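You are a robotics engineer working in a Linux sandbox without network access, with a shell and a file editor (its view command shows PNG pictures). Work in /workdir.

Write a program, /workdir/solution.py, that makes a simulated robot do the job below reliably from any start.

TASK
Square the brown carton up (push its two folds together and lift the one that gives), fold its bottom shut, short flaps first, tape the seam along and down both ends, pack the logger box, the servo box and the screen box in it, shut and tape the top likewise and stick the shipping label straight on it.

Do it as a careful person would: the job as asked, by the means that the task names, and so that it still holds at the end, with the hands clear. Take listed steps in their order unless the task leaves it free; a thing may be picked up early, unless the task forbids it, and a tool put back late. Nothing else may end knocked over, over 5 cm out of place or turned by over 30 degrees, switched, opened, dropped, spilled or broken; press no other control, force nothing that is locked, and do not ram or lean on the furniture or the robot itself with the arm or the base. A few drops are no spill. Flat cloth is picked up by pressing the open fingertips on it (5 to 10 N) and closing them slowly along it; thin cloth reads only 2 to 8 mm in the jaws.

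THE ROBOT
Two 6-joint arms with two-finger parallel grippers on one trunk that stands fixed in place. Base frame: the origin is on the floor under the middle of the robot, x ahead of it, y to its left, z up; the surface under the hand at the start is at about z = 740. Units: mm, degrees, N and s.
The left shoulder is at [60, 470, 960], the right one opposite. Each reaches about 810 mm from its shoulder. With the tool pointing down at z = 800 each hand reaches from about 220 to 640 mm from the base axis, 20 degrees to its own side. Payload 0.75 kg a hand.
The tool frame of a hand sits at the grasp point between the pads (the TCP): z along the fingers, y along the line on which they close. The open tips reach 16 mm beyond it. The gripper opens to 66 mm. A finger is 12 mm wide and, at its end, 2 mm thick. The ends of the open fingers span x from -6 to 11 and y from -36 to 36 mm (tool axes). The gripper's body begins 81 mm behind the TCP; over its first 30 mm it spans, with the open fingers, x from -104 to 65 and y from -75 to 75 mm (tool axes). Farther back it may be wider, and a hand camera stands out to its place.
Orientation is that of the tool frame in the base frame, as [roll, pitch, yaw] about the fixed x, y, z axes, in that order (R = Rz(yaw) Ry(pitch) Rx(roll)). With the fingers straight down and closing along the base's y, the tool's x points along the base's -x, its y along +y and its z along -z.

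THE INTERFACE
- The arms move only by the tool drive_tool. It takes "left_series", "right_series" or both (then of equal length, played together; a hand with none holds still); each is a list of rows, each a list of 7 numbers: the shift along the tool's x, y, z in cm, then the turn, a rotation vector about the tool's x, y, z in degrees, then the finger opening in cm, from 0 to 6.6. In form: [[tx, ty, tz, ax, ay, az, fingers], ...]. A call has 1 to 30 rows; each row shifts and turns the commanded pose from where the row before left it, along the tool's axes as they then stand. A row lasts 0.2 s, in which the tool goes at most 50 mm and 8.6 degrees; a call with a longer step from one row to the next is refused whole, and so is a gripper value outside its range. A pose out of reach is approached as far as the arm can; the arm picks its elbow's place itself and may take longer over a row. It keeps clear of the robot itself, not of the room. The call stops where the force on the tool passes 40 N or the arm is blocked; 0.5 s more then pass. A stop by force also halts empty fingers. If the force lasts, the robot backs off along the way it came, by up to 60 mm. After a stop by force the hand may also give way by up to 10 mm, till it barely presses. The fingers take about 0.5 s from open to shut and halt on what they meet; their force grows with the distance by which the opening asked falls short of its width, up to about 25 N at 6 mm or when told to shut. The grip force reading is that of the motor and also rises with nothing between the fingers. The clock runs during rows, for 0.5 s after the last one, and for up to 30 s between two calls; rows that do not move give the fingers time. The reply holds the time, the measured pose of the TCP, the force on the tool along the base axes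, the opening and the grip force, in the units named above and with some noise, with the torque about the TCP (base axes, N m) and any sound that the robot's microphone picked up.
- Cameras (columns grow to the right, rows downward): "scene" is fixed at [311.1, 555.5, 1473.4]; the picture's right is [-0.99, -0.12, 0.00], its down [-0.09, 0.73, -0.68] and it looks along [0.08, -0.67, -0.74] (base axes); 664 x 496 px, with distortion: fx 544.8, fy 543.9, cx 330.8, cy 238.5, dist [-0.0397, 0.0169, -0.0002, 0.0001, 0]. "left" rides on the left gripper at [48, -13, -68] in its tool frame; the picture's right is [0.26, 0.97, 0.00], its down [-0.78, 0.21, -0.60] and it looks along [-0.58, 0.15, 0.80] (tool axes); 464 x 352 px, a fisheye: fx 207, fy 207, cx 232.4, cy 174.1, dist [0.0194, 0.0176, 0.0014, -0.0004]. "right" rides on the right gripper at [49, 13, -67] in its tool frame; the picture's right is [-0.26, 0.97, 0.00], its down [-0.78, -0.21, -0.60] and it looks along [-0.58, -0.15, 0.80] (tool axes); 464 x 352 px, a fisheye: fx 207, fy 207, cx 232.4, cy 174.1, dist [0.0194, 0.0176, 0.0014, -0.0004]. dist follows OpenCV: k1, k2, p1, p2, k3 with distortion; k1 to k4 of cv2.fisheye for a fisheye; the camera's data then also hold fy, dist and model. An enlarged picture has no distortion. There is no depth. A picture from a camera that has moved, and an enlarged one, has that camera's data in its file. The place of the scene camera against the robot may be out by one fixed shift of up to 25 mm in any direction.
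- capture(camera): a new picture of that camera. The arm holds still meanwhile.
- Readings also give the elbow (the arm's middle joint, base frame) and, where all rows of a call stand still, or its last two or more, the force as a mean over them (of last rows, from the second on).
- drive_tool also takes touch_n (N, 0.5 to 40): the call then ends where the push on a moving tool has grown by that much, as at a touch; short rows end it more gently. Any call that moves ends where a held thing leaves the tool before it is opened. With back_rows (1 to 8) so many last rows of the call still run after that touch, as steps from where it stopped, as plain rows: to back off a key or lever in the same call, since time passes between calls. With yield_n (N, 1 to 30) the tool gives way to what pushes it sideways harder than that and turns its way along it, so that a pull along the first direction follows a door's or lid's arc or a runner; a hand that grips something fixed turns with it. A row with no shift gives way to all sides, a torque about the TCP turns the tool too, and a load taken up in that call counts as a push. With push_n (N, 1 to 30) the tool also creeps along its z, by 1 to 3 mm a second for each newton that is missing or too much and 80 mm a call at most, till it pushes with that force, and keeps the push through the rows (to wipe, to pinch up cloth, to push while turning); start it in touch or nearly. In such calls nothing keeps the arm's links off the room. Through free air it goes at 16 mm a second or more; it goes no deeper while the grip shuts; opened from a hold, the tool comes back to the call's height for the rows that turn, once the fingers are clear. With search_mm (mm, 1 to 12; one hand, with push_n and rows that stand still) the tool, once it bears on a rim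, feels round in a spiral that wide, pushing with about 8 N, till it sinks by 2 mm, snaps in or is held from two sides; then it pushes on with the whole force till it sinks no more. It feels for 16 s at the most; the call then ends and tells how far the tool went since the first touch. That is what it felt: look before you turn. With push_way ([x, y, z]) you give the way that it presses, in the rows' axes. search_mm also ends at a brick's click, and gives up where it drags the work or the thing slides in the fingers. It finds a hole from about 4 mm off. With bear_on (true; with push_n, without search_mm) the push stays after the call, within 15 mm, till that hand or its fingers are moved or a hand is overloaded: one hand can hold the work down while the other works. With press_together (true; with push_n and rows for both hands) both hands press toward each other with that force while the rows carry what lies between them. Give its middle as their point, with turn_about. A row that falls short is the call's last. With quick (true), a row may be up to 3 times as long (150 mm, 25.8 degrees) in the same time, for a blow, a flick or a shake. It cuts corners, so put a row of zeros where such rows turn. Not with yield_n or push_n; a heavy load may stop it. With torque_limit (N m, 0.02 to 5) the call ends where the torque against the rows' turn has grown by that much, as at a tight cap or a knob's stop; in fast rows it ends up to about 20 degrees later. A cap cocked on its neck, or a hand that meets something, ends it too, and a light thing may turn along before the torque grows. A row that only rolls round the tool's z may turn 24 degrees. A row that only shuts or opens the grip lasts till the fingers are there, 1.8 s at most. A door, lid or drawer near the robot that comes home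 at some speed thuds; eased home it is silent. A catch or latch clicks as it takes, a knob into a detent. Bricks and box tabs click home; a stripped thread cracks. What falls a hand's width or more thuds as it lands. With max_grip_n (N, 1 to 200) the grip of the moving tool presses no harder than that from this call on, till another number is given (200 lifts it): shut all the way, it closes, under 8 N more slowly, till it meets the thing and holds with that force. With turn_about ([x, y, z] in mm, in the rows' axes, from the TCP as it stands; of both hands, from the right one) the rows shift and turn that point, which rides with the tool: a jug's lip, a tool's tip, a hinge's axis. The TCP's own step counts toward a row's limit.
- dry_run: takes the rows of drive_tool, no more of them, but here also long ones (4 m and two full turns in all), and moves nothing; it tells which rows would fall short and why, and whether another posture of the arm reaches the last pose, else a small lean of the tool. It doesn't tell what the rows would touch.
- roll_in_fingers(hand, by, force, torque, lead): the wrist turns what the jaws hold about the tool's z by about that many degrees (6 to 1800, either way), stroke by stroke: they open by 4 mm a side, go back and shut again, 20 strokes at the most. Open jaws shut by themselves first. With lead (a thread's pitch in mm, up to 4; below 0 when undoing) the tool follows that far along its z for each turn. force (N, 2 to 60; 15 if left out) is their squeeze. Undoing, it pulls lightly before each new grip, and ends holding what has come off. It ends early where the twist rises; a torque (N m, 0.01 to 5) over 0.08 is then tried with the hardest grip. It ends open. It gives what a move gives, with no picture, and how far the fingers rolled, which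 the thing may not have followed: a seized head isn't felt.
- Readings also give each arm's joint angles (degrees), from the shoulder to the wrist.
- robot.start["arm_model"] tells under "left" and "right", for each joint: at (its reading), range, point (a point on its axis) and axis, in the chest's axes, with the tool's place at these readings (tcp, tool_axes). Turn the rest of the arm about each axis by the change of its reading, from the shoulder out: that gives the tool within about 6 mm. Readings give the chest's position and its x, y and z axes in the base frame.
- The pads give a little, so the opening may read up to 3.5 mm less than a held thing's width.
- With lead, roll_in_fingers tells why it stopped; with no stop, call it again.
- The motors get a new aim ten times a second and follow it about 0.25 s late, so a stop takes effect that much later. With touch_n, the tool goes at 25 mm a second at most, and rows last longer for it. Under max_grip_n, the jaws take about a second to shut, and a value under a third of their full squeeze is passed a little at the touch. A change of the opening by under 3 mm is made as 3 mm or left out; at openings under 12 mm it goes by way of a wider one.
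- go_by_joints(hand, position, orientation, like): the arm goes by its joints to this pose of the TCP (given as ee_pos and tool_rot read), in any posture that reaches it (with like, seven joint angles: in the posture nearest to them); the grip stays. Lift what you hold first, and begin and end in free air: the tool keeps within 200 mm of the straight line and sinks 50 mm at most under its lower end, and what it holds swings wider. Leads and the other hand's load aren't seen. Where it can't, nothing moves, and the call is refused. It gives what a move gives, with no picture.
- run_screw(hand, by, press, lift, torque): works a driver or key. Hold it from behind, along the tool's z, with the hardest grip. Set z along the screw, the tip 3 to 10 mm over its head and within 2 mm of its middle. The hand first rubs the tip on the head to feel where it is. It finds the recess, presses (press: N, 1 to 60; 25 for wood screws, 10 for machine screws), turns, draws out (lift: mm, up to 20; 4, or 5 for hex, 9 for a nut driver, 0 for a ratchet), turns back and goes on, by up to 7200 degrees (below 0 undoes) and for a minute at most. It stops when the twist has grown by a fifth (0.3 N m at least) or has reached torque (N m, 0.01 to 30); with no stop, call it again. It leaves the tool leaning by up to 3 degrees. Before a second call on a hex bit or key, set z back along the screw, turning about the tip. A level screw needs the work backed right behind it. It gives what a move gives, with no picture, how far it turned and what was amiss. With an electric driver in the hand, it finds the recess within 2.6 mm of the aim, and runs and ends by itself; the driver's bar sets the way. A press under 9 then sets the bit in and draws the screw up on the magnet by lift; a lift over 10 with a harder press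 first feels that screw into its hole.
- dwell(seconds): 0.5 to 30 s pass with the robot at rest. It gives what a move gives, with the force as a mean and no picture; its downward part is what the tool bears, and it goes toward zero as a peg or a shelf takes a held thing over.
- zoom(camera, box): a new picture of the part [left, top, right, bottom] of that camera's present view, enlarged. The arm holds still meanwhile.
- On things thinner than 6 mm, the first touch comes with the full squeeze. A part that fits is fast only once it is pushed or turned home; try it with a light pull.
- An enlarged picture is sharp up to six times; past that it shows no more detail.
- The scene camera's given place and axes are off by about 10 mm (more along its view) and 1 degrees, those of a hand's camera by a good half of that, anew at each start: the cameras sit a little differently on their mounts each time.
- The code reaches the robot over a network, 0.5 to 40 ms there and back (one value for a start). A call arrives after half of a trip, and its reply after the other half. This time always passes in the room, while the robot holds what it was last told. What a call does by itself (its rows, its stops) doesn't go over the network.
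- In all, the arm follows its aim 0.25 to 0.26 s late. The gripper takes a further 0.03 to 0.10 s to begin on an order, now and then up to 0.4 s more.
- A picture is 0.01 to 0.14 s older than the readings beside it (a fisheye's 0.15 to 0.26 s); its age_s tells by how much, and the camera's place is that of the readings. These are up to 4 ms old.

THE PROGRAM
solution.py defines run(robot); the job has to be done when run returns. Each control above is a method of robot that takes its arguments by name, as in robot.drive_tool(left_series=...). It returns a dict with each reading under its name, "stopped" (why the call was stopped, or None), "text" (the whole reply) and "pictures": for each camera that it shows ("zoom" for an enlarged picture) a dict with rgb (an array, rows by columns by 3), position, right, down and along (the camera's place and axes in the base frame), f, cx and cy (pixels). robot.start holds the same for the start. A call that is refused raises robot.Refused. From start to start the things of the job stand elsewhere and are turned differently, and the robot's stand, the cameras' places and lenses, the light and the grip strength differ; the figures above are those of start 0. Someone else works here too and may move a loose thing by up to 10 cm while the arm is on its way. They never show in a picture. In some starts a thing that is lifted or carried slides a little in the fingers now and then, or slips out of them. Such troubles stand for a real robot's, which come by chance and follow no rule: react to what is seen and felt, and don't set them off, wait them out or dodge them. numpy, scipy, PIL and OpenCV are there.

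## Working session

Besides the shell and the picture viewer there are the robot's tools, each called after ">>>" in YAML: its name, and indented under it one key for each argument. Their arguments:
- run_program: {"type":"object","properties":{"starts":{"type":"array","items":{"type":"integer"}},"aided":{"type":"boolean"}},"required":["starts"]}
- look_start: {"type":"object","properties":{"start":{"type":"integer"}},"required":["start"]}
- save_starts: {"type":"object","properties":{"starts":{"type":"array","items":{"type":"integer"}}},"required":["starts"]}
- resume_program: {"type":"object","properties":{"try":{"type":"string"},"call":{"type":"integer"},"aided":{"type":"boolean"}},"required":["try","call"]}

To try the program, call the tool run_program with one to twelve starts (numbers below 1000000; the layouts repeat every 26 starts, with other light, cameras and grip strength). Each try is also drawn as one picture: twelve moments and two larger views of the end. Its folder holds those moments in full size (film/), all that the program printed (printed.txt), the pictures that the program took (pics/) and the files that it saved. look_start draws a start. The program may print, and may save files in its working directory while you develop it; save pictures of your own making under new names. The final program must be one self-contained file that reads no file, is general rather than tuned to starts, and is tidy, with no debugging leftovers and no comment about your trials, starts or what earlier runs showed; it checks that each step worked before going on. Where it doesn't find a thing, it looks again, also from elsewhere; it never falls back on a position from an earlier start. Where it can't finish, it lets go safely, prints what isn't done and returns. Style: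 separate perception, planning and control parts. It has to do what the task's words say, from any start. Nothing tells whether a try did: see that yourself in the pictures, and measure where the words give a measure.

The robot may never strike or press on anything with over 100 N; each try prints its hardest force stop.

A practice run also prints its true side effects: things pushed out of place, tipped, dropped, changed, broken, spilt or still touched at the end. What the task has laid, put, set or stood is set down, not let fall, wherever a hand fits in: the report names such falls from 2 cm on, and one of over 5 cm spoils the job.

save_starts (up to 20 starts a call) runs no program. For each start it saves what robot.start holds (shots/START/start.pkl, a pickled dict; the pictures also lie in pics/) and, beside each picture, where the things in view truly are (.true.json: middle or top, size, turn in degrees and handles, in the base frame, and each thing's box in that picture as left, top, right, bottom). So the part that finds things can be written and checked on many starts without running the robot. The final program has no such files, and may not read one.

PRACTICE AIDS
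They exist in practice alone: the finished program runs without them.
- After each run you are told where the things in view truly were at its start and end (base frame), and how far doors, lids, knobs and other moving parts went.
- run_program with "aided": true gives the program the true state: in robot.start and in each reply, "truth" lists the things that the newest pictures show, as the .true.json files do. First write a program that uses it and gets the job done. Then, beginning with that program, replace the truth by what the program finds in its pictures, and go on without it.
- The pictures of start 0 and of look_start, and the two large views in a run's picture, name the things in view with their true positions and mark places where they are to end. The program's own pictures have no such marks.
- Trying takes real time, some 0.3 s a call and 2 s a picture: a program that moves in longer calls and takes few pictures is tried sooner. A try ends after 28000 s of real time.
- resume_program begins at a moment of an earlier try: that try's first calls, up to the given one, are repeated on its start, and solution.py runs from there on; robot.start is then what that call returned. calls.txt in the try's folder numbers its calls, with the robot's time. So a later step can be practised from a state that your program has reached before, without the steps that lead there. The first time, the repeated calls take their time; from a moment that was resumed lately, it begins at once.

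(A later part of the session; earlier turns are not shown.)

```bash
cd /workdir && cat solution.py
```

```text
import sys; sys.path.insert(0,'/workdir/dev')
from dbg import *
def run(robot):
    c=Dev(robot,0); L,R=c['left'],c['right']
    B=c.box(); u,v,w=B.R.T; T=Pose(B.at(0,-45.5,0),axes(Z,x=w)); c.mem['T']=T
    nw=lambda:f"{c.now('left bottom flap')}/{c.now('right bottom flap')} long {c.now('front bottom flap')}/{c.now('back bottom flap')} sw {c.now('back top flap')} {c.now('left wall')} {f0(c.T('brown carton back wall')['centre'])}"
    def iron(way,psi,e,s,a,lift=0):
        Rm=axes(X*cosd(e)-Z*sind(e),x=Y)
        p=Y*a+way*X*(76.75-75*sind(psi)+1.75*cosd(psi))+Z*(75*cosd(psi)+1.75*sind(psi)+lift)
        return T@Pose(p-Rm@vec(0,-(2+.4*s)*np.sign(Rm[2,1]),16-s),Rm)
    def leave(h):
        c[h].fix[:]=0; g=c[h].goal; n=-SIGN[h]*u
        out=g.R[:,1]*np.sign(g.R[2,1]); z=g.R[:,2]; g=g+out*7-z*4
        go({h:g},grip={h:32},speed=25,wait=1); go({h:g-z*28},speed=60)
        go({h:[g-z*36+n*50,g-z*36+n*120+Z*15]},speed=80); print('left off',h,nw())
    def go(p,**k):
        while not c.move(p,**k) and 'left the tool' in c.reply['stopped']: p={h:(q[-1] if isinstance(q,list) else q) for h,q in p.items()}
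    leave('right')
    first=lambda p,l=0:iron(-1,p,21,20,-30,l)
    P=[first(39,40)-Y*130,first(39,30),first(39,10)]
    print(posture('right',[R.goal.toward(P[0],k/8) for k in range(9)]+P,R.q))
    go(dict(right=P),grip=dict(right=0)); c.trim('right'); R.push=(-7*Z,vec(0,0,0)); go(dict(right=first(41)),speed=30,relax=False); print(nw(),f0(R.force))
    leave('left')
    for p in range(50,91,10):
        c.follow(dict(right=[first(p)]),speed=60); print(p,nw(),f0(R.force),f0(R.fix[:3]))
    if c.now('front bottom flap')<70: return
    R.push=(0*Z,Z); R.fix[:]=0; go(dict(right=[first(70),first(50),first(40,15)]),speed=60); 
    B=c.box(); T=Pose(B.at(0,-45.5,0),axes(Z,x=B.R[:,2]))
    second=lambda p,l=0:iron(1,p,np.interp(p,[25,90],[38,26]),np.interp(p,[0,90],[25,22]),-10,l)
    go(dict(right=[first(40,50),second(0,25),second(0,6)])); c.trim('right')
    for p in (0,6,12,18,24,30,40,50,60,70,80,90):
        R.push=(-Z*np.interp(p,[15,45,60,75],[14,7,6,11]),vec(0,0,-5)); z=R.fix[2]
        c.follow(dict(right=[second(p,np.interp(p,[15,40],[-2,0]))]),speed=60)
        if p<30: R.fix[2]=z
        print(p,nw(),f0(R.force),f0(R.fix[:3]),f1(R.error[:3]))
    B=c.box(); c.mem['T']=T=Pose(B.at(0,-45.5,0),axes(Z,x=B.R[:,2])); c.done(); c.show()
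```

```bash
cd /workdir && cat dev/core.py && cat dev/dbg.py && cat dev/hand.py dev/shapes.py
```

```text
"""geometry, kinematics, low-level control"""
import numpy as np
from scipy.spatial.transform import Rotation

SIDES = ('left', 'right')
X, Y, Z = np.eye(3)
TABLE = 740.0


def vec(*a):
    return np.array(a, float)


def unit(v):
    return np.asarray(v, float) / np.linalg.norm(v)


def norm(v):
    return float(np.linalg.norm(v))


def sind(a):
    return np.sin(np.radians(a))


def cosd(a):
    return np.cos(np.radians(a))


def atand(y, x):
    return np.degrees(np.arctan2(y, x))


def wrap(a, period=360):
    return (a + period / 2) % period - period / 2


def cross(a, b):
    return np.array([a[1] * b[2] - a[2] * b[1], a[2] * b[0] - a[0] * b[2], a[0] * b[1] - a[1] * b[0]])


def turn(v):
    """Rotation matrix of a rotation vector in degrees."""
    a = norm(v)
    if a < 1e-9:
        return np.eye(3)
    x, y, z = v / a
    k = np.array([[0, -z, y], [z, 0, -x], [-y, x, 0]])
    return np.eye(3) + sind(a) * k + (1 - cosd(a)) * k @ k


def rotvec(R):
    return Rotation.from_matrix(R).as_rotvec(degrees=True)


def axes(z, x=None, y=None):
    """Right-handed axes with this z, and x or y as near to the given one as can be."""
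    z = unit(z)
    y = unit(cross(z, x)) if y is None else unit(y - z * (y @ z))
    return np.c_[cross(y, z), y, z]


class Pose:
    def __init__(self, p=(0, 0, 0), R=np.eye(3)):
        self.p, self.R = np.array(p, float), R

    def __matmul__(self, other):
        return Pose(self.at(other.p), self.R @ other.R)

    def __add__(self, shift):
        return Pose(self.p + shift, self.R)

    def __sub__(self, shift):
        return Pose(self.p - shift, self.R)

    def inv(self):
        return Pose(-self.p @ self.R, self.R.T)

    def at(self, *point):
        return np.array(point if len(point) == 3 else point[0], float) @ self.R.T + self.p

    def local(self, point):
        return (point - self.p) @ self.R

    def nudged(self, d):
        return Pose(self.p + d[:3], turn(d[3:]) @ self.R)

    def minus(self, other):
        return np.r_[self.p - other.p, rotvec(self.R @ other.R.T)]

    def turned(self, v, about):
        R = turn(v)
        return Pose(about + R @ (self.p - about), R @ self.R)

    def toward(self, other, share):
        return self.nudged(other.minus(self) * share)


UPPER, FORE, HAND = np.hypot(300, 60), 300.0, 199.7
LIMITS = np.array([[-175, -104, 2, -175, -105, -175], [175, 70, 178, 175, 126, 175]], float)
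TOOL_AXES = np.array([[0, 0, 1], [0, 1, 0], [-1, 0, 0.]])
SIGN = {'left': 1, 'right': -1}


def shoulder(side):
    return vec(60, 470 * SIGN[side], 960)


def chain(side, q):
    """Tool pose, and a point and the direction of each joint's axis."""
    s, S = SIGN[side], shoulder(side)
    upper = turn(-s * q[0] * Z) @ turn(q[1] * Y)
    elbow = S + upper @ vec(60, 0, 300)
    fore = upper @ turn((q[2] - 90) * Y)
    wrist = elbow + fore[:, 0] * FORE
    hand = fore @ turn(-s * q[3] * X) @ turn(q[4] * Y)
    tool = Pose(wrist + hand[:, 0] * HAND, hand @ turn(-s * q[5] * X) @ TOOL_AXES)
    return (tool, np.array([S, S, elbow, wrist, wrist, wrist]),
            np.array([-s * Z, upper[:, 1], upper[:, 1], -s * fore[:, 0], hand[:, 1], -s * hand[:, 0]]))


def fk(side, q):
    return chain(side, q)[0]


def ik(side, pose, near=None, margin=0, by_bend=False):
    """Joint angles for a pose (the wrist's posture nearest to near), or None."""
    s = SIGN[side]
    w = pose.p - pose.R[:, 2] * HAND - shoulder(side)
    d = norm(w)
    if not 60 < d < UPPER + FORE - 1:
        return None
    azimuth, rise = atand(w[1], w[0]), atand(w[2], np.hypot(w[0], w[1]))
    upper = rise + np.degrees(np.arccos((UPPER ** 2 + d * d - FORE ** 2) / (2 * UPPER * d)))
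    fore = rise - np.degrees(np.arccos((FORE ** 2 + d * d - UPPER ** 2) / (2 * FORE * d)))
    q2 = atand(300, 60) - upper
    T = (turn(azimuth * Z) @ turn(-fore * Y)).T @ pose.R
    z, found = T[:, 2], []
    for flip in (1, -1):
        bend = flip * np.degrees(np.arccos(np.clip(z[0], -1, 1)))
        roll = atand(flip * z[1], -flip * z[2])
        rest = (turn(roll * X) @ turn(bend * Y)).T @ T
        found.append(vec(-s * azimuth, q2, 90 - fore - q2, -s * roll, bend, -s * atand(rest[2, 1], rest[1, 1])))
    q = found[0] if near is None else min(found, key=lambda q: np.abs(wrap(q - near))[[4] if by_bend else [3, 4, 5]].sum())
    if margin is None or (np.all(q > LIMITS[0] + margin) and np.all(q < LIMITS[1] - margin)):
        return q
    return None


def weight_torques(side, q, load=(0, Z)):
    tool, points, dirs = chain(side, q)
    S, elbow, wrist = points[1:4]
    parts = [(.8, (S + elbow) / 2, 1), (.8, elbow + (wrist - elbow) * .61, 2), (.85, tool.at(0, 0, -107), 5),
             (load[0], tool.at(load[1]), 5)]
    tau = np.zeros(6)
    for mass, centre, last in parts:
        arm = (centre - points) / 1000
        tau[:last + 1] += (9.81 * mass * (dirs[:, 1] * arm[:, 0] - dirs[:, 0] * arm[:, 1]))[:last + 1]
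    return tau


def posture(side, poses, now=None):
    """(room to the joints' ends in degrees, first joint angles) of the wrist posture that suits a path best."""
    found = []
    for near in (vec(0, 0, 0, 0, 90, 0), vec(0, 0, 0, 0, -90, 0)) if now is None else (now,):
        room, path = 60, []
        for pose in poses:
            q = ik(side, pose, path[-1] if path else near, None, by_bend=not path and now is None)
            if q is None:
                room = -360
                break
            step = np.abs(q - path[-1]).max() if path else 0
            room = min(room, *(q - LIMITS[0]), *(LIMITS[1] - q), 2 * (q[2] - 20), 90 - step)
            path.append(q)
        found.append((room - .02 * np.abs([q[3:] for q in path] or 0).mean(), path[0] if path else None))
    return max(found, key=lambda f: f[0])


SAG, GIVE = vec(0, .137, .125, .68, .32, .3), vec(.73, .17, .15, .62, .31, 3)
DRAG, DRAG_LOAD = vec(.13, .2, .5, .2, .3, .2), vec(0, .09, 0, 0, 0, 0)


class Failed(Exception):
    pass


class Arm:
    """What is known of one arm. Poses are true ones: the readings corrected by the joints' offsets."""

    def __init__(self, side, reading):
        self.side = side
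        self.offset = np.zeros(6)
        self.fix = np.zeros(6)
        self.lead = np.zeros(6)
        self.load = (0, Z)
        self.push = (np.zeros(3), 16 * Z)
        self.grip = 66.0
        self.read(reading)
        self.goal = self.pose
        self.aim = self.q
        self.sent = self.reading

    def read(self, r):
        s = self.side
        self.reading = Pose(r[s + '_ee_pos'], Rotation.from_euler('xyz', r[s + '_tool_rot'], degrees=True).as_matrix())
        joints = np.delete(np.array(r[s + '_joint angles'], float), 2)
        q = ik(s, self.reading, joints, None)
        self.q = joints if q is None or np.abs(q - joints).max() > 3 else q
        self.force = np.array(r[s + '_contact_force'], float)
        self.moment = np.array(r[s + '_moment'], float)
        self.gap, self.squeeze = r[s + '_finger_gap'], r[s + '_grasp_force']

    @property
    def pose(self):
        return fk(self.side, self.q + self.offset)

    @property
    def error(self):
        return self.pose.minus(self.goal)

    def command(self, goal, near, lead, posture=False):
        """Joint target, friction lead and the pose to command so that the tool truly comes to goal."""
        q = ik(self.side, goal.nudged(self.fix), near, None)
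        if q is None or np.any(np.abs(q - near) > 100) or np.any((q - self.offset - LIMITS[0]) * (LIMITS[1] - q + self.offset) < 0):
            raise Failed(f'the {self.side} hand cannot reach {goal.p.round()}')
        q = q - self.offset
        tau = weight_torques(self.side, q, self.load)
        drag = DRAG + DRAG_LOAD * np.abs(tau)
        lead = np.zeros(6) if lead is None else np.clip(lead + 8 * (q - near), -drag, drag)
        tool, points, dirs = chain(self.side, q)
        force, point = self.push
        press = np.cross(dirs, tool.at(point) - points) @ force / 1000
        return q, lead, fk(self.side, q - SAG * tau + GIVE * press + lead)


class Control:
    def __init__(self, robot):
        self.robot = robot
        self.arms = {s: Arm(s, robot.start) for s in SIDES}
        self.reply = robot.start

    def __getitem__(self, side):
        return self.arms[side]

    def call(self, name, **args):
        reply = getattr(self.robot, name)(**args)
        if 'left_ee_pos' in reply:
            self.reply = reply
            for arm in self.arms.values():
                arm.read(reply)
        return reply

    def done(self):
        pass

    def jump(self, side, goal, near=None):
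        """Go by the joints, through free air."""
        arm = self[side]
        arm.fix = np.zeros(6)
        q = ik(side, goal, near)
        if q is None:
            raise Failed(f'the {side} hand cannot reach {goal.p.round()}')
        q, _, sent = arm.command(goal, q, None)
        reply = self.call('go_by_joints', hand=side, position=sent.p.tolist(), like=np.insert(q, 2, 0).tolist(),
                          orientation=Rotation.from_matrix(sent.R).as_euler('xyz', degrees=True).tolist())
        arm.goal, arm.aim, arm.sent, arm.lead = goal, q, sent, np.zeros(6)
        if reply['stopped']:
            arm.goal, arm.aim, arm.sent = arm.pose, arm.q, arm.reading
        self.done()
        return not reply['stopped']

    def move(self, paths, speed=150, spin=30, grip={}, wait=0, relax=True, **options):
        """Move the hands together through their lists of poses; False if the robot stopped on the way."""
        paths = {s: p if isinstance(p, list) else [p] for s, p in paths.items()}
        goals = {s: [self[s].goal] for s in paths}
        for i in range(max(map(len, paths.values()))):
            ends = {s: p[min(i, len(p) - 1)] or goals[s][-1] for s, p in paths.items()}
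            steps = [ends[s].minus(goals[s][-1]) for s in paths]
            n = int(np.ceil(max(max(norm(d[:3]) / speed, norm(d[3:]) / spin, .01) for d in steps) * 5 - 1e-6))
            for s in paths:
                goals[s] += [goals[s][-1].toward(ends[s], (k + 1) / n) for k in range(n)]
        plan = {}
        for s in paths:
            arm = self[s]
            arm.grip = grip.get(s, arm.grip)
            plan[s] = [(arm.goal, arm.aim, arm.lead, arm.sent)]
            for goal in goals[s][1:] + goals[s][-1:] * (wait + relax):
                plan[s].append((goal, *arm.command(goal, *plan[s][-1][1:3])))
            if relax:
                plan[s].append((goals[s][-1], *arm.command(goals[s][-1], plan[s][-1][1], None)))
        count = len(plan[s]) - 1
        for first in range(0, count, 30):
            part = {s: plan[s][first:first + 31] for s in plan}
            series = {s + '_series': [[*(a[3].local(b[3].p) / 10).tolist(), *rotvec(a[3].R.T @ b[3].R).tolist(), self[s].grip / 10]
                                      for a, b in zip(rows, rows[1:])] for s, rows in part.items()}
            stopped = self.call('drive_tool', **series, **options)['stopped']
            for s, rows in part.items():
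                arm = self[s]
                arm.goal, arm.aim, arm.lead, arm.sent = rows[-1]
                if stopped:
                    arm.goal, arm.aim, arm.lead, arm.sent = min(rows, key=lambda r: norm(r[3].minus(arm.reading)))
                    if f'({s} hand)' in stopped or len(part) == 1:
                        arm.goal, arm.aim, arm.lead, arm.sent = arm.pose, arm.q, np.zeros(6), arm.reading
            self.done()
            if stopped:
                return False
        return True

    def trim(self, *sides, tol=1.2, free=(), tries=3):
        """Correct what is left between the hands and their goals, but for the free directions."""
        for _ in range(tries):
            off = []
            for s in sides:
                e = self[s].error
                for d in free:
                    e[:3] -= d * (e[:3] @ d)
                if norm(e[:3]) > tol or norm(e[3:]) > max(1, tol / 2):
                    self[s].fix = np.clip(self[s].fix - .8 * np.clip(e, -10, 10), -25, 25)
                    off.append(s)
            if not off or not self.move({s: None for s in off}):
                break

    def follow(self, paths, gain=.7, most=30, **options):
        """Go through the poses one by one against a load, making up for what the arms give way."""
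        for poses in zip(*paths.values()):
            if not self.move(dict(zip(paths, poses)), relax=False, **options):
                return False
            for s in paths:
                self[s].fix[:3] = np.clip(self[s].fix[:3] - gain * self[s].error[:3], -most, most)
        return True
import pickle,glob,os
from core import *
from base import Cam
np.set_printoptions(precision=1, suppress=True, linewidth=220)
CAL={0:dict(left=vec(-.34,-.56,.92,1.23,-.91,-4.4),right=vec(-.1,-.19,.09,-.15,.94,4.3))}
def f0(a): return '['+' '.join(f'{x:.0f}' for x in a)+']'
def f1(a): return '['+' '.join(f'{x:.1f}' for x in a)+']'
class Dev(Control):
    def __init__(s,robot,st=None):
        super().__init__(robot); s.n=0; s.mem={}; s.truth={}
        if st in CAL:
            for h in SIDES: s[h].offset=CAL[st][h]; s[h].goal=s[h].pose
        if robot.start.get('clock',1)>0:
            best=1e9
            for f in sorted(glob.glob('/workdir/runs/*/st2.pkl'),key=os.path.getmtime)[-40:]:
                with open(f,'rb') as fh:
                    while True:
                        try: e=pickle.load(fh)
                        except Exception: break
                        d=abs(e['clock']-s.reply['clock'])+np.abs(e['pos']-s.key()).sum()*.1
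                        if d<=best: best=d; t=e
            print('resumed; match',round(best,2),'call',t['n'])
            s.arms,s.mem,s.n,s.truth=t['arms'],t['mem'],t['n'],t['truth']
        for a in s.arms.values():
            if not hasattr(a,'push'): a.push=(np.zeros(3),16*Z)
        s.upd(robot.start)
    def key(s): return np.r_[s.reply['left_ee_pos'],s.reply['right_ee_pos']]
    def upd(s,r):
        for t in r.get('truth',[]) or []: s.truth[t['name']]=t
    def call(s,name,**k):
        s.n+=1; r=super().call(name,**k); s.upd(r)
        if r.get('stopped'): print(f'[{s.n}] STOP',r['stopped'][:110])
        for l in r['text'].split('\n'):
            if any(w in l for w in('sound','heard','microph','short')): print(f'[{s.n}] >>',l[:200])
        return r
    def done(s):
        with open('st2.pkl','ab') as f: pickle.dump(dict(clock=s.reply['clock'],pos=s.key(),arms=s.arms,mem=s.mem,n=s.n,truth=s.truth),f)
    def cap(s,c):
        r=s.call('capture',camera=c); s.done(); return Cam(r['pictures'][c])
    def zoom(s,c,box):
        r=s.call('zoom',camera=c,box=[int(b) for b in box]); s.done(); return Cam(r['pictures']['zoom'])
    def zoomat(s,cam,c,P,half):
        u=cam.proj(P)[0]; H,W=cam.rgb.shape[:2]; hx=half; hy=half*.75
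        u=np.clip(u,[hx,hy],[W-hx,H-hy])
        return s.zoom(c,[u[0]-hx,u[1]-hy,u[0]+hx,u[1]+hy])
    def T(s,n): return s.truth[n]
    def now(s,n): return s.truth.get('brown carton '+n,{}).get('now',np.nan)
    def show(s,tag='',hs=SIDES):
        print(f'[{s.n}] {tag}',*[f'| {h[0].upper()} {f0(s[h].pose.p)} e{f0(s[h].error)} F{f0(s[h].force)} g{s[h].gap:.0f}' for h in hs])
    def carton(s):
        t=s.truth; c=t.get('brown carton',{}); bw=t.get('brown carton back wall',{}).get('centre',[]); g=lambda n:f'{s.now(n):.0f}'
        print(f"     C {f0(c.get('centre',[]))} y{c.get('yaw')} t{c.get('tilt')} bw{f0(bw)} ang {g('left wall')}/{g('right wall')} bot(f,r,b,l)",*[g(w+' bottom flap') for w in('front','right','back','left')],' top',*[g(w+' top flap') for w in('front','right','back','left')])
    def gun(s,tag=''):
        t=s.truth['red tape gun']; P=s['right'].pose
        print(f"     gun {tag} c{f0(t['centre'])} y{t['yaw']} t{t['tilt']} in hand: c{f0(P.local(vec(*t['centre'])))} h{f0(P.local(vec(*t['handles'][0])))}")
    def box(s,cam='scene'):
        from shapes import carton_slabs,WALLS
        r=s.call('capture',camera=cam); s.done(); T={t['name']:t for t in r['truth']}
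        nm=[('brown carton' if (w,p)==('front','wall') else f'brown carton {w} {p}') for w in WALLS for p in('wall','bottom flap','top flap')]
        th=[T[n]['now'] if 'back' not in n else 180-T[n]['now'] for n in nm[3::3] if n in T][0]
        fl=[T.get(n,{}).get('now',0) for n in nm[1::3]+nm[2::3]]
        S=carton_slabs(th,fl); A=np.array([x[0].p for x,n in zip(S,nm) if n in T]); B=np.array([T[n]['centre'] for n in nm if n in T])
        Rm=Rotation.align_vectors(B-B.mean(0),A-A.mean(0))[0].as_matrix(); P=Pose(B.mean(0)-Rm@A.mean(0),Rm)
        print(f"     box {f0(P.p)} u{np.round(Rm[:,0],2).tolist()} v{np.round(Rm[:,1],2).tolist()} th{th:.0f} bot(f,r,b,l)",*[f"{T[n]['now']:.0f}" if n in T else '-' for n in nm[1::3]],'top',*[f"{T[n]['now']:.0f}" if n in T else '-' for n in nm[2::3]],f'res {np.abs(P.at(A)-B).max():.1f}')
        return P
def tip(p,Rm): return Pose(p-Rm[:,2]*16,Rm)
from core import *
from scipy.spatial import ConvexHull
from shapes import *
def boxv(x,y,z): return np.array([(a,b,c) for a in x for b in y for c in z],float)
def samples(V,step=1.5):
    H=ConvexHull(V); out=[]
    for s in H.simplices:
        a,b,c=V[s]; n=int(max(norm(b-a),norm(c-a),norm(c-b))/step)+1
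        i,j=np.meshgrid(np.arange(n+1),np.arange(n+1)); m=i+j<=n
        out.append(a+np.outer(i[m]/n,b-a)+np.outer(j[m]/n,c-a))
    P=np.vstack(out); return P[np.unique((P/step*1.5).round(),axis=0,return_index=True)[1]]
FINGER=samples(np.vstack([boxv((-3.5,8.5),(0,2),[16]),boxv((-21,23),(4,20),[-29]),boxv((-28,28),(6.5,28),[-52]),boxv((-19,19),(7,28),[-81])]))
RAIL=samples(np.vstack([boxv((-8,8),(-75,75),[-71]),boxv((-22,22),(-75,75),(-83,-106))]),3); BODY=samples(boxv((-35,30),(-28,28),(-106,-230)),4)
EYE=samples(boxv((20,65),(-24,-2),(-76,-100)),3); D405=samples(np.vstack([boxv([-104],(-25,25),[-102]),boxv([-116],(-25,25),[-125]),boxv([-72],(-25,25),[-146]),boxv([-62],(-25,25),[-122])]),3)
def parts(side,gap):
    m=vec(1,-1,1)
    return dict(fp=FINGER+Y*gap/2,fm=(FINGER+Y*gap/2)*m,rail=RAIL,body=BODY,eye=EYE*(1 if side=='left' else m),d405=D405)
def sdf(P,slab):
    d=np.abs(slab[0].local(P))-slab[1]
    return np.linalg.norm(np.maximum(d,0),axis=1)+np.minimum(d.max(1),0)
NAMES=[f'{w}.{p}' for w in WALLS for p in ('wall','bot','top')]
def near(side,pose,gap,slabs,names=NAMES,lim=8):
    out={}
    for k,P in parts(side,gap).items():
        W=pose.at(P)
        for n,s in zip(names,slabs):
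            d=sdf(W,s); i=d.argmin()
            if d[i]<lim: out[k,n]=(round(float(d[i]),1),P[i].round().astype(int).tolist())
    return out
def placed(B,flaps,skew=90): return [(B@p,h) for p,h in carton_slabs(skew,flaps)]
"""models of the things"""
from core import *

BOARD, FLAP = 3.5, 75.0
WALLS = ('front', 'right', 'back', 'left')


def carton_slabs(skew=90., flaps=np.zeros(8)):
    """(pose, half size) of each wall, its bottom flap and its top flap; x runs along the carton, y to its top."""
    d = vec(cosd(skew), 0, sind(skew)) * 75
    hinges = [-110 * X - d, 110 * X - d, 110 * X + d, -110 * X + d]
    slabs = []
    for i in range(4):
        a, b = hinges[i], hinges[(i + 1) % 4]
        along = unit(b - a)
        inward = cross(along, Y)
        length, height = norm(b - a) / 2, (45.5, 41.7)[i % 2]
        middle = (a + b - inward * BOARD) / 2
        slabs.append((Pose(middle, np.c_[along, Y, inward]), vec(length, height, BOARD / 2)))
        for end, fold in ((-Y, flaps[i]), (Y, flaps[i + 4])):
            out = end * cosd(fold) + inward * sind(fold)
            slabs.append((Pose(middle + end * height + out * FLAP / 2, np.c_[along, out, cross(along, out)]),
                          vec(length - BOARD, FLAP / 2, BOARD / 2)))
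    return slabs
```

View /workdir/start0/pics/000_scene.png

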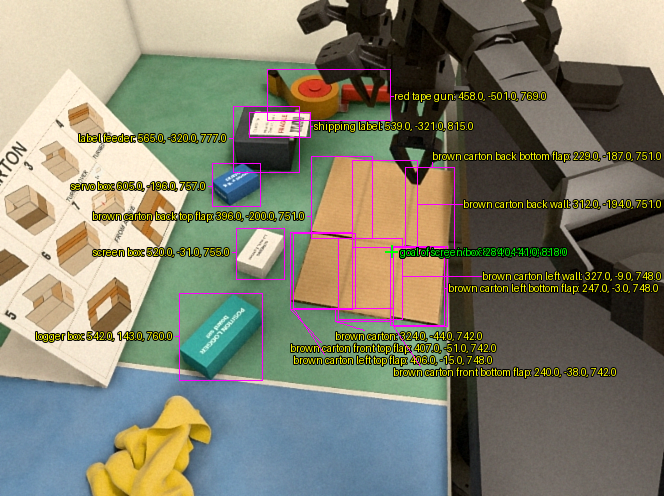

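```bash
cd /workdir && ls runs | tail -12 && cat runs/047_start0/solution.py && cat runs/047_start0/printed.txt && cat runs/045_start0/solution.py && cat runs/045_start0/printed.txt
```

```text
037_start0
038_start0
039_start0
040_start0
041_start0
042_start0
043_start0
044_start0
045_start0
046_start0
047_start0
048_start0
import sys; sys.path.insert(0,'/workdir/dev')
from dbg import *
def run(robot):
    c=Dev(robot,0); L,R=c['left'],c['right']
    B=c.box(); u,v,w=B.R.T; T=Pose(B.at(0,-45.5,0),axes(Z,x=w)); c.mem['T']=T
    nw=lambda:f"{c.now('left bottom flap')}/{c.now('right bottom flap')} long {c.now('front bottom flap')}/{c.now('back bottom flap')} sw {c.now('back top flap')} {c.now('left wall')} {f0(c.T('brown carton back wall')['centre'])}"
    def iron(h,way,psi,al,lift=0,out=0,side=0,e=12):
        n=SIGN[h]*Y; up=Z*cosd(al)+way*X*sind(al); Rm=axes(-n*cosd(e)-up*sind(e),x=X)
        p=n*(104+out)+way*X*(76.75-75*sind(psi)+1.75*cosd(psi)+side)+Z*(75*cosd(psi)+1.75*sind(psi)+lift)
        return T@Pose(p-Rm@vec(0,-27*np.sign(Rm[2,1]),-48),Rm)
    def leave(h):
        c[h].fix[:]=0; g=c[h].goal; n=-SIGN[h]*u
        out=g.R[:,1]*np.sign(g.R[2,1]); z=g.R[:,2]; g=g+out*7-z*4
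        c.move({h:g},grip={h:32},speed=25,wait=1); print('open',nw(),c[h].gap); c.move({h:g-z*28},speed=60); print('up',nw())
        c.move({h:[g-z*36+n*50,g-z*36+n*120+Z*15]},speed=80); print('left off',h,nw())
    leave('right')
    first=lambda p,l=0,o=0:iron('right',-1,p,0,l,o)
    c.move(dict(right=[first(39,30,90),first(39,12)]),grip=dict(right=0)); c.trim('right'); R.push=(-7*Z,vec(0,0,-48)); c.move(dict(right=first(41)),speed=30,relax=False); print(nw(),f0(R.force))
    leave('left')
    for p in range(50,91,10):
        c.follow(dict(right=[first(p)]),speed=60); print(p,nw(),f0(R.force),f0(R.fix[:3]))
    if c.now('front bottom flap')<70: return
    c.move(dict(right=iron('right',-1,90,0,side=36)),speed=40,relax=False); print(nw())
    second=lambda p,l=0,o=0:iron('left',1,p,np.interp(p,[20,70],[15,0]),l,o,np.interp(p,[0,20],[-8,0]))
    c.move(dict(left=[second(0,30,90),second(0,10)]),grip=dict(left=0)); c.trim('left')
    for p in (0,5,10,16,23,30,40,50,60,70,80,90):
        c.follow(dict(left=[second(p)]),speed=60); print(p,nw(),f0(L.force),f0(L.fix[:3]))
    c.box()
    L.fix[2]-=3; c.move(dict(left=None),relax=False)
    R.fix[:]=0; c.move(dict(right=R.goal+vec(0,-100,100))); c.box(); c.show()
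resumed; match 0.0 call 115
     box [327 -5 861] u[0.02, -1.0, 0.0] v[-0.0, -0.0, -1.0] th87 bot(f,r,b,l) 39 92 0 94 top -4 -0 - 0 res 1.2
open 94.1/90.1 long 37.9/0.0 sw 6.1 87.6 [406 -6 861] 31.5
up 94.2/82.7 long 38.9/0.0 sw 6.1 87.4 [409 0 866]
left off right 94.0/82.8 long 38.9/0.0 sw 6.1 87.4 [409 0 866]
[121] STOP stopped in row 3 (left hand): the held thing left the tool; the commanded pose is now the measured one
93.7/82.9 long 39.3/0.0 sw 1.3 87.4 [408 1 863] [-2 0 1]
open 88.4/81.9 long 35.4/0.0 sw 1.3 87.4 [409 0 861] 32.2
up 88.4/81.9 long 35.3/0.0 sw 1.3 87.4 [409 0 861]
left off left 88.4/81.8 long 35.1/0.0 sw 1.3 87.4 [409 0 861]
50 88.4/81.9 long 35.9/-0.1 sw 6.3 87.4 [415 1 861] [-9 -9 7] [1 -1 -4]
60 88.6/83.5 long 43.9/-1.3 sw 8.5 87.3 [418 2 861] [-6 -7 12] [-1 -2 -11]
70 89.1/87.1 long 66.4/-1.3 sw 1.2 87.4 [408 1 862] [-6 -3 10] [-1 -3 -10]
80 89.4/88.6 long 80.2/-1.3 sw 1.2 87.4 [408 0 863] [-6 -3 9] [-2 -2 -9]
90 89.7/89.7 long 90.0/-1.3 sw 1.2 87.5 [408 0 862] [-5 -2 10] [-3 -2 -9]
89.7/89.7 long 90.0/-1.3 sw 0.9 87.5 [381 -2 877]
0 89.7/89.7 long 90.0/-1.3 sw 0.9 87.4 [380 -2 877] [2 -2 5] [-1 -1 -5]
5 89.7/89.7 long 90.0/-1.3 sw 0.9 87.4 [380 -2 878] [11 -7 -5] [-1 -0 -5]
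10 89.7/89.7 long 90.0/-1.3 sw 0.9 87.4 [380 -2 878] [11 -6 -5] [-2 -1 -5]
16 89.7/89.7 long 90.0/0.4 sw 0.9 87.4 [379 -2 878] [11 -6 -4] [-3 -2 -5]
23 89.7/89.7 long 90.0/1.4 sw 0.9 87.4 [374 2 878] [12 -6 -4] [-3 -2 -6]
30 89.7/89.7 long 90.0/1.5 sw 0.9 87.4 [369 7 878] [11 -7 -4] [-3 -1 -7]
40 89.7/89.7 long 90.0/1.5 sw 0.9 87.4 [362 13 878] [9 -6 -5] [-3 -0 -7]
50 89.7/89.7 long 90.0/1.5 sw 0.9 87.4 [355 17 878] [7 -4 -2] [-3 -0 -8]
60 89.7/89.7 long 90.0/2.1 sw 0.9 87.4 [352 19 879] [5 -1 5] [-6 -2 -7]
70 89.7/89.7 long 90.0/3.0 sw 0.9 87.4 [351 20 879] [7 1 8] [-14 -6 -9]
80 89.7/89.7 long 90.0/2.9 sw 0.9 87.4 [351 20 877] [12 1 11] [-28 -11 -13]
90 89.7/89.4 long 87.7/2.9 sw 0.9 87.5 [352 19 868] [19 3 14] [-30 -18 -19]
     box [278 -0 863] u[0.3, -0.95, -0.0] v[0.07, 0.02, -1.0] th87 bot(f,r,b,l) 88 89 3 90 top 17 0 1 - res 1.1
     box [275 -4 861] u[0.26, -0.97, 0.0] v[0.04, 0.01, -1.0] th88 bot(f,r,b,l) 50 85 2 89 top 18 0 - -0 res 1.1
[149]  | L [358 52 925] e[30 5 0 -2 -1 8] F[13 9 14] g0 | R [289 -156 1024] e[-1 1 -1 -0 -0 0] F[-2 0 -2] g0
import sys; sys.path.insert(0,'/workdir/dev')
from dbg import *
def run(robot):
    c=Dev(robot,0); L,R=c['left'],c['right']
    B=c.box(); u,v,w=B.R.T; T=Pose(B.at(0,-45.5,0),axes(Z,x=w)); c.mem['T']=T
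    def hand(h,way,a,b,z,g,be,off=0):
        b,be,off=b*way,be*way,off*way
        n=SIGN[h]*Y; up=Z*cosd(be)+X*sind(be)
        return T@tip(vec(b,SIGN[h]*a,z)+off*cross(Y,up),axes(-up*cosd(g)-n*sind(g),x=-n))
    def pin(h,a,b,z,g,be,gap): return hand(h,-1,a,b,z,g,be,gap/2+2)
    path=[(135,56,56,32,-38,66),(116,56,55,30,-38,66),(106,57,54,28,-38,66),(95,58,49,26,-38,66),(85,60,44,24,-38,66),(77,61,35,22,-38,66),(70,62,27,20,-38,66),(66,62,18,20,-38,66),(63,62,8,20,-38,66),(60,63,-3,20,-38,66),
      (58,67,-4,20,-40,60),(57,71,-4,20,-41,50),(56,73,-4,20,-42,40),(55,73,-4,20,-43,29),(54,73,-4,20,-44,19),(52,73,-4,20,-46,9)]
    c.move({h:c[h].goal+Z*70-SIGN[h]*u*20 for h in SIDES},grip=dict(left=66,right=66))
    for h in SIDES:
        m,q=posture(h,[pin(h,*p) for p in path]); c.jump(h,pin(h,160,56,70,32,-38,66),q)
    c.move({h:pin(h,*path[0]) for h in SIDES}); c.trim(*SIDES); c.cap('scene')
    nw=lambda:f"{c.now('left bottom flap')}/{c.now('right bottom flap')} long {c.now('front bottom flap')}/{c.now('back bottom flap')} sw {c.now('back top flap')} {c.now('left wall')} {f0(c.T('brown carton back wall')['centre'])}"
    for k,p in enumerate(path[1:]):
        ok=c.follow({h:[pin(h,*p)] for h in SIDES},speed=60,grip={h:p[5] for h in SIDES})
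        if not ok and 'left the tool' in c.reply['stopped']: ok=c.follow({h:[pin(h,*p)] for h in SIDES},speed=60,grip={h:p[5] for h in SIDES})
        if k>5: print(p[1:3],nw(),f0(L.force),f0(R.force),f0(L.fix[:3]),f0(R.fix[:3]),f1([L.gap,R.gap,L.squeeze]))
        if not ok or max(L.force[2],R.force[2])>28: return
    c.box()
    R.fix[:]=0; g=R.goal
    c.move(dict(right=g),grip=dict(right=24),wait=2); c.move(dict(right=g-g.R[:,2]*100),speed=80); print(nw())
    def press(h,way,psi,gap,lean,lift=0,r=57):
        return hand(h,way,65,76.75-r*sind(psi)+(2+lift)*cosd(psi),r*cosd(psi)+(2+lift)*sind(psi),12,lean*(1-psi/90),-gap/2)
    first=lambda p,l=0:press('right',-1,p,28,10,l)
    c.move(dict(right=[first(40,6)+Z*70,first(40,6)]),grip=dict(right=28)); c.trim('right'); c.move(dict(right=first(42)),speed=30); print(nw())
    L.fix[:]=0; g=L.goal
    c.move(dict(left=g),grip=dict(left=24),wait=2); print(nw()); c.move(dict(left=g-g.R[:,2]*100),speed=80); print(nw())
    for p in range(50,91,10):
        c.follow(dict(right=[first(p)]),speed=60); print(p,nw(),f0(R.force),f0(R.fix[:3]))
    c.move(dict(right=press('right',-1,90,0,0)),grip=dict(right=0),speed=20,relax=False)
    second=lambda p,l=0:press('left',1,p,38,25,l)
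    c.move(dict(left=[second(0,10)+Z*50,second(0,10)]),grip=dict(left=38)); c.trim('left')
    for p in range(0,91,10):
        c.follow(dict(left=[second(p)]),speed=60); print(p,nw(),f0(L.force),f0(L.fix[:3]))
    c.box()
    L.fix[2]-=3; c.move(dict(left=None),relax=False)
    R.fix[:]=0; c.move(dict(right=R.goal+vec(0,-100,100))); c.box(); c.show()
resumed; match 0.0 call 91
     box [326 -2 861] u[0.01, -1.0, 0.0] v[0.0, -0.0, -1.0] th90 bot(f,r,b,l) - -0 0 0 top 1 -0 1 0 res 0.6
(62, 18) 67.1/69.1 long 0.1/0.0 sw 0.6 90.5 [398 0 864] [-2 4 3] [3 -2 7] [-4 -1 -0] [-5 2 -1] [65.2 65.5 0.1]
(62, 8) 76.9/78.9 long 0.1/0.0 sw 0.6 90.8 [397 1 864] [3 0 7] [3 -1 8] [-4 -0 -1] [-4 1 -2] [65.2 65.2 0.0]
(63, -3) 90.9/93.2 long 0.1/0.0 sw 0.6 90.0 [396 -1 864] [4 -1 8] [2 -2 8] [-4 -0 -2] [-4 1 -2] [65.2 65.2 0.1]
(67, -4) 92.6/93.2 long 1.9/0.0 sw 0.6 87.4 [394 -7 863] [-6 8 2] [-8 -10 3] [-4 -0 -2] [-3 0 -3] [60.0 60.1 0.1]
(71, -4) 91.0/91.6 long 6.2/0.0 sw 0.6 87.6 [395 -7 861] [-5 8 3] [-8 -10 4] [-3 -0 -2] [-1 -1 -4] [49.8 50.5 0.0]
(73, -4) 91.3/89.1 long 10.7/0.0 sw 2.8 87.4 [399 -7 861] [-7 9 3] [-9 -9 6] [-3 0 -3] [2 -3 -6] [39.8 38.9 0.1]
(73, -4) 89.3/87.2 long 17.8/0.0 sw 5.9 87.4 [403 -8 861] [-7 9 8] [-10 -10 11] [-3 0 -5] [3 -4 -9] [28.3 28.9 0.0]
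(73, -4) 94.1/91.9 long 29.2/0.0 sw 5.5 87.4 [403 -7 861] [-8 9 4] [-10 -9 9] [-2 0 -3] [5 -5 -9] [18.1 19.3 0.1]
(73, -4) 94.3/92.0 long 39.1/0.0 sw 6.1 87.4 [404 -7 861] [-8 10 4] [-12 -10 9] [-3 -1 -2] [6 -4 -9] [7.9 9.0 0.1]
     box [327 -5 861] u[0.02, -1.0, 0.0] v[-0.0, -0.0, -1.0] th87 bot(f,r,b,l) 39 92 0 94 top -4 -0 6 0 res 1.2
94.1/82.4 long 37.8/-12.3 sw 5.1 87.4 [412 -2 864]
94.0/82.6 long 38.5/-0.2 sw 3.0 87.4 [407 -3 863]
97.4/80.4 long 30.6/-0.2 sw 3.3 87.4 [412 -1 861]
87.7/74.1 long 18.1/-0.2 sw 2.1 87.6 [430 -2 860]
50 87.7/74.1 long 18.1/-0.2 sw 6.3 87.6 [433 -3 860] [-8 -10 -0] [3 -1 -0]
60 87.8/74.0 long 18.1/-0.2 sw 2.0 87.5 [445 8 861] [-8 -11 -1] [2 -0 -0]
70 87.8/74.0 long 18.1/-0.2 sw 3.2 87.5 [449 9 861] [-9 -10 -0] [3 -2 -1]
80 87.8/73.9 long 18.0/-0.2 sw 2.8 87.5 [454 11 861] [-1 2 8] [3 -2 -1]
90 79.3/88.5 long 17.5/-0.2 sw 2.8 90.4 [459 11 862] [-4 -2 5] [5 -3 -1]
Traceback (most recent call last):
  File "solution.py", line 36, in run
    c.move(dict(left=[second(0,10)+Z*50,second(0,10)]),grip=dict(left=38)); c.trim('left')
    ~~~~~~^^^^^^^^^^^^^^^^^^^^^^^^^^^^^^^^^^^^^^^^^^^^^^^^^^^^^^^^^^^^^^^^
  File "/workdir/dev/core.py", line 288, in move
    plan[s].append((goal, *arm.command(goal, *plan[s][-1][1:3])))
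                           ~~~~~~~~~~~^^^^^^^^^^^^^^^^^^^^^^^^^
  File "/workdir/dev/core.py", line 225, in command
    raise Failed(f'the {self.side} hand cannot reach {goal.p.round()}')
core.Failed: the left hand cannot reach [ 403.   67. 1036.]
```

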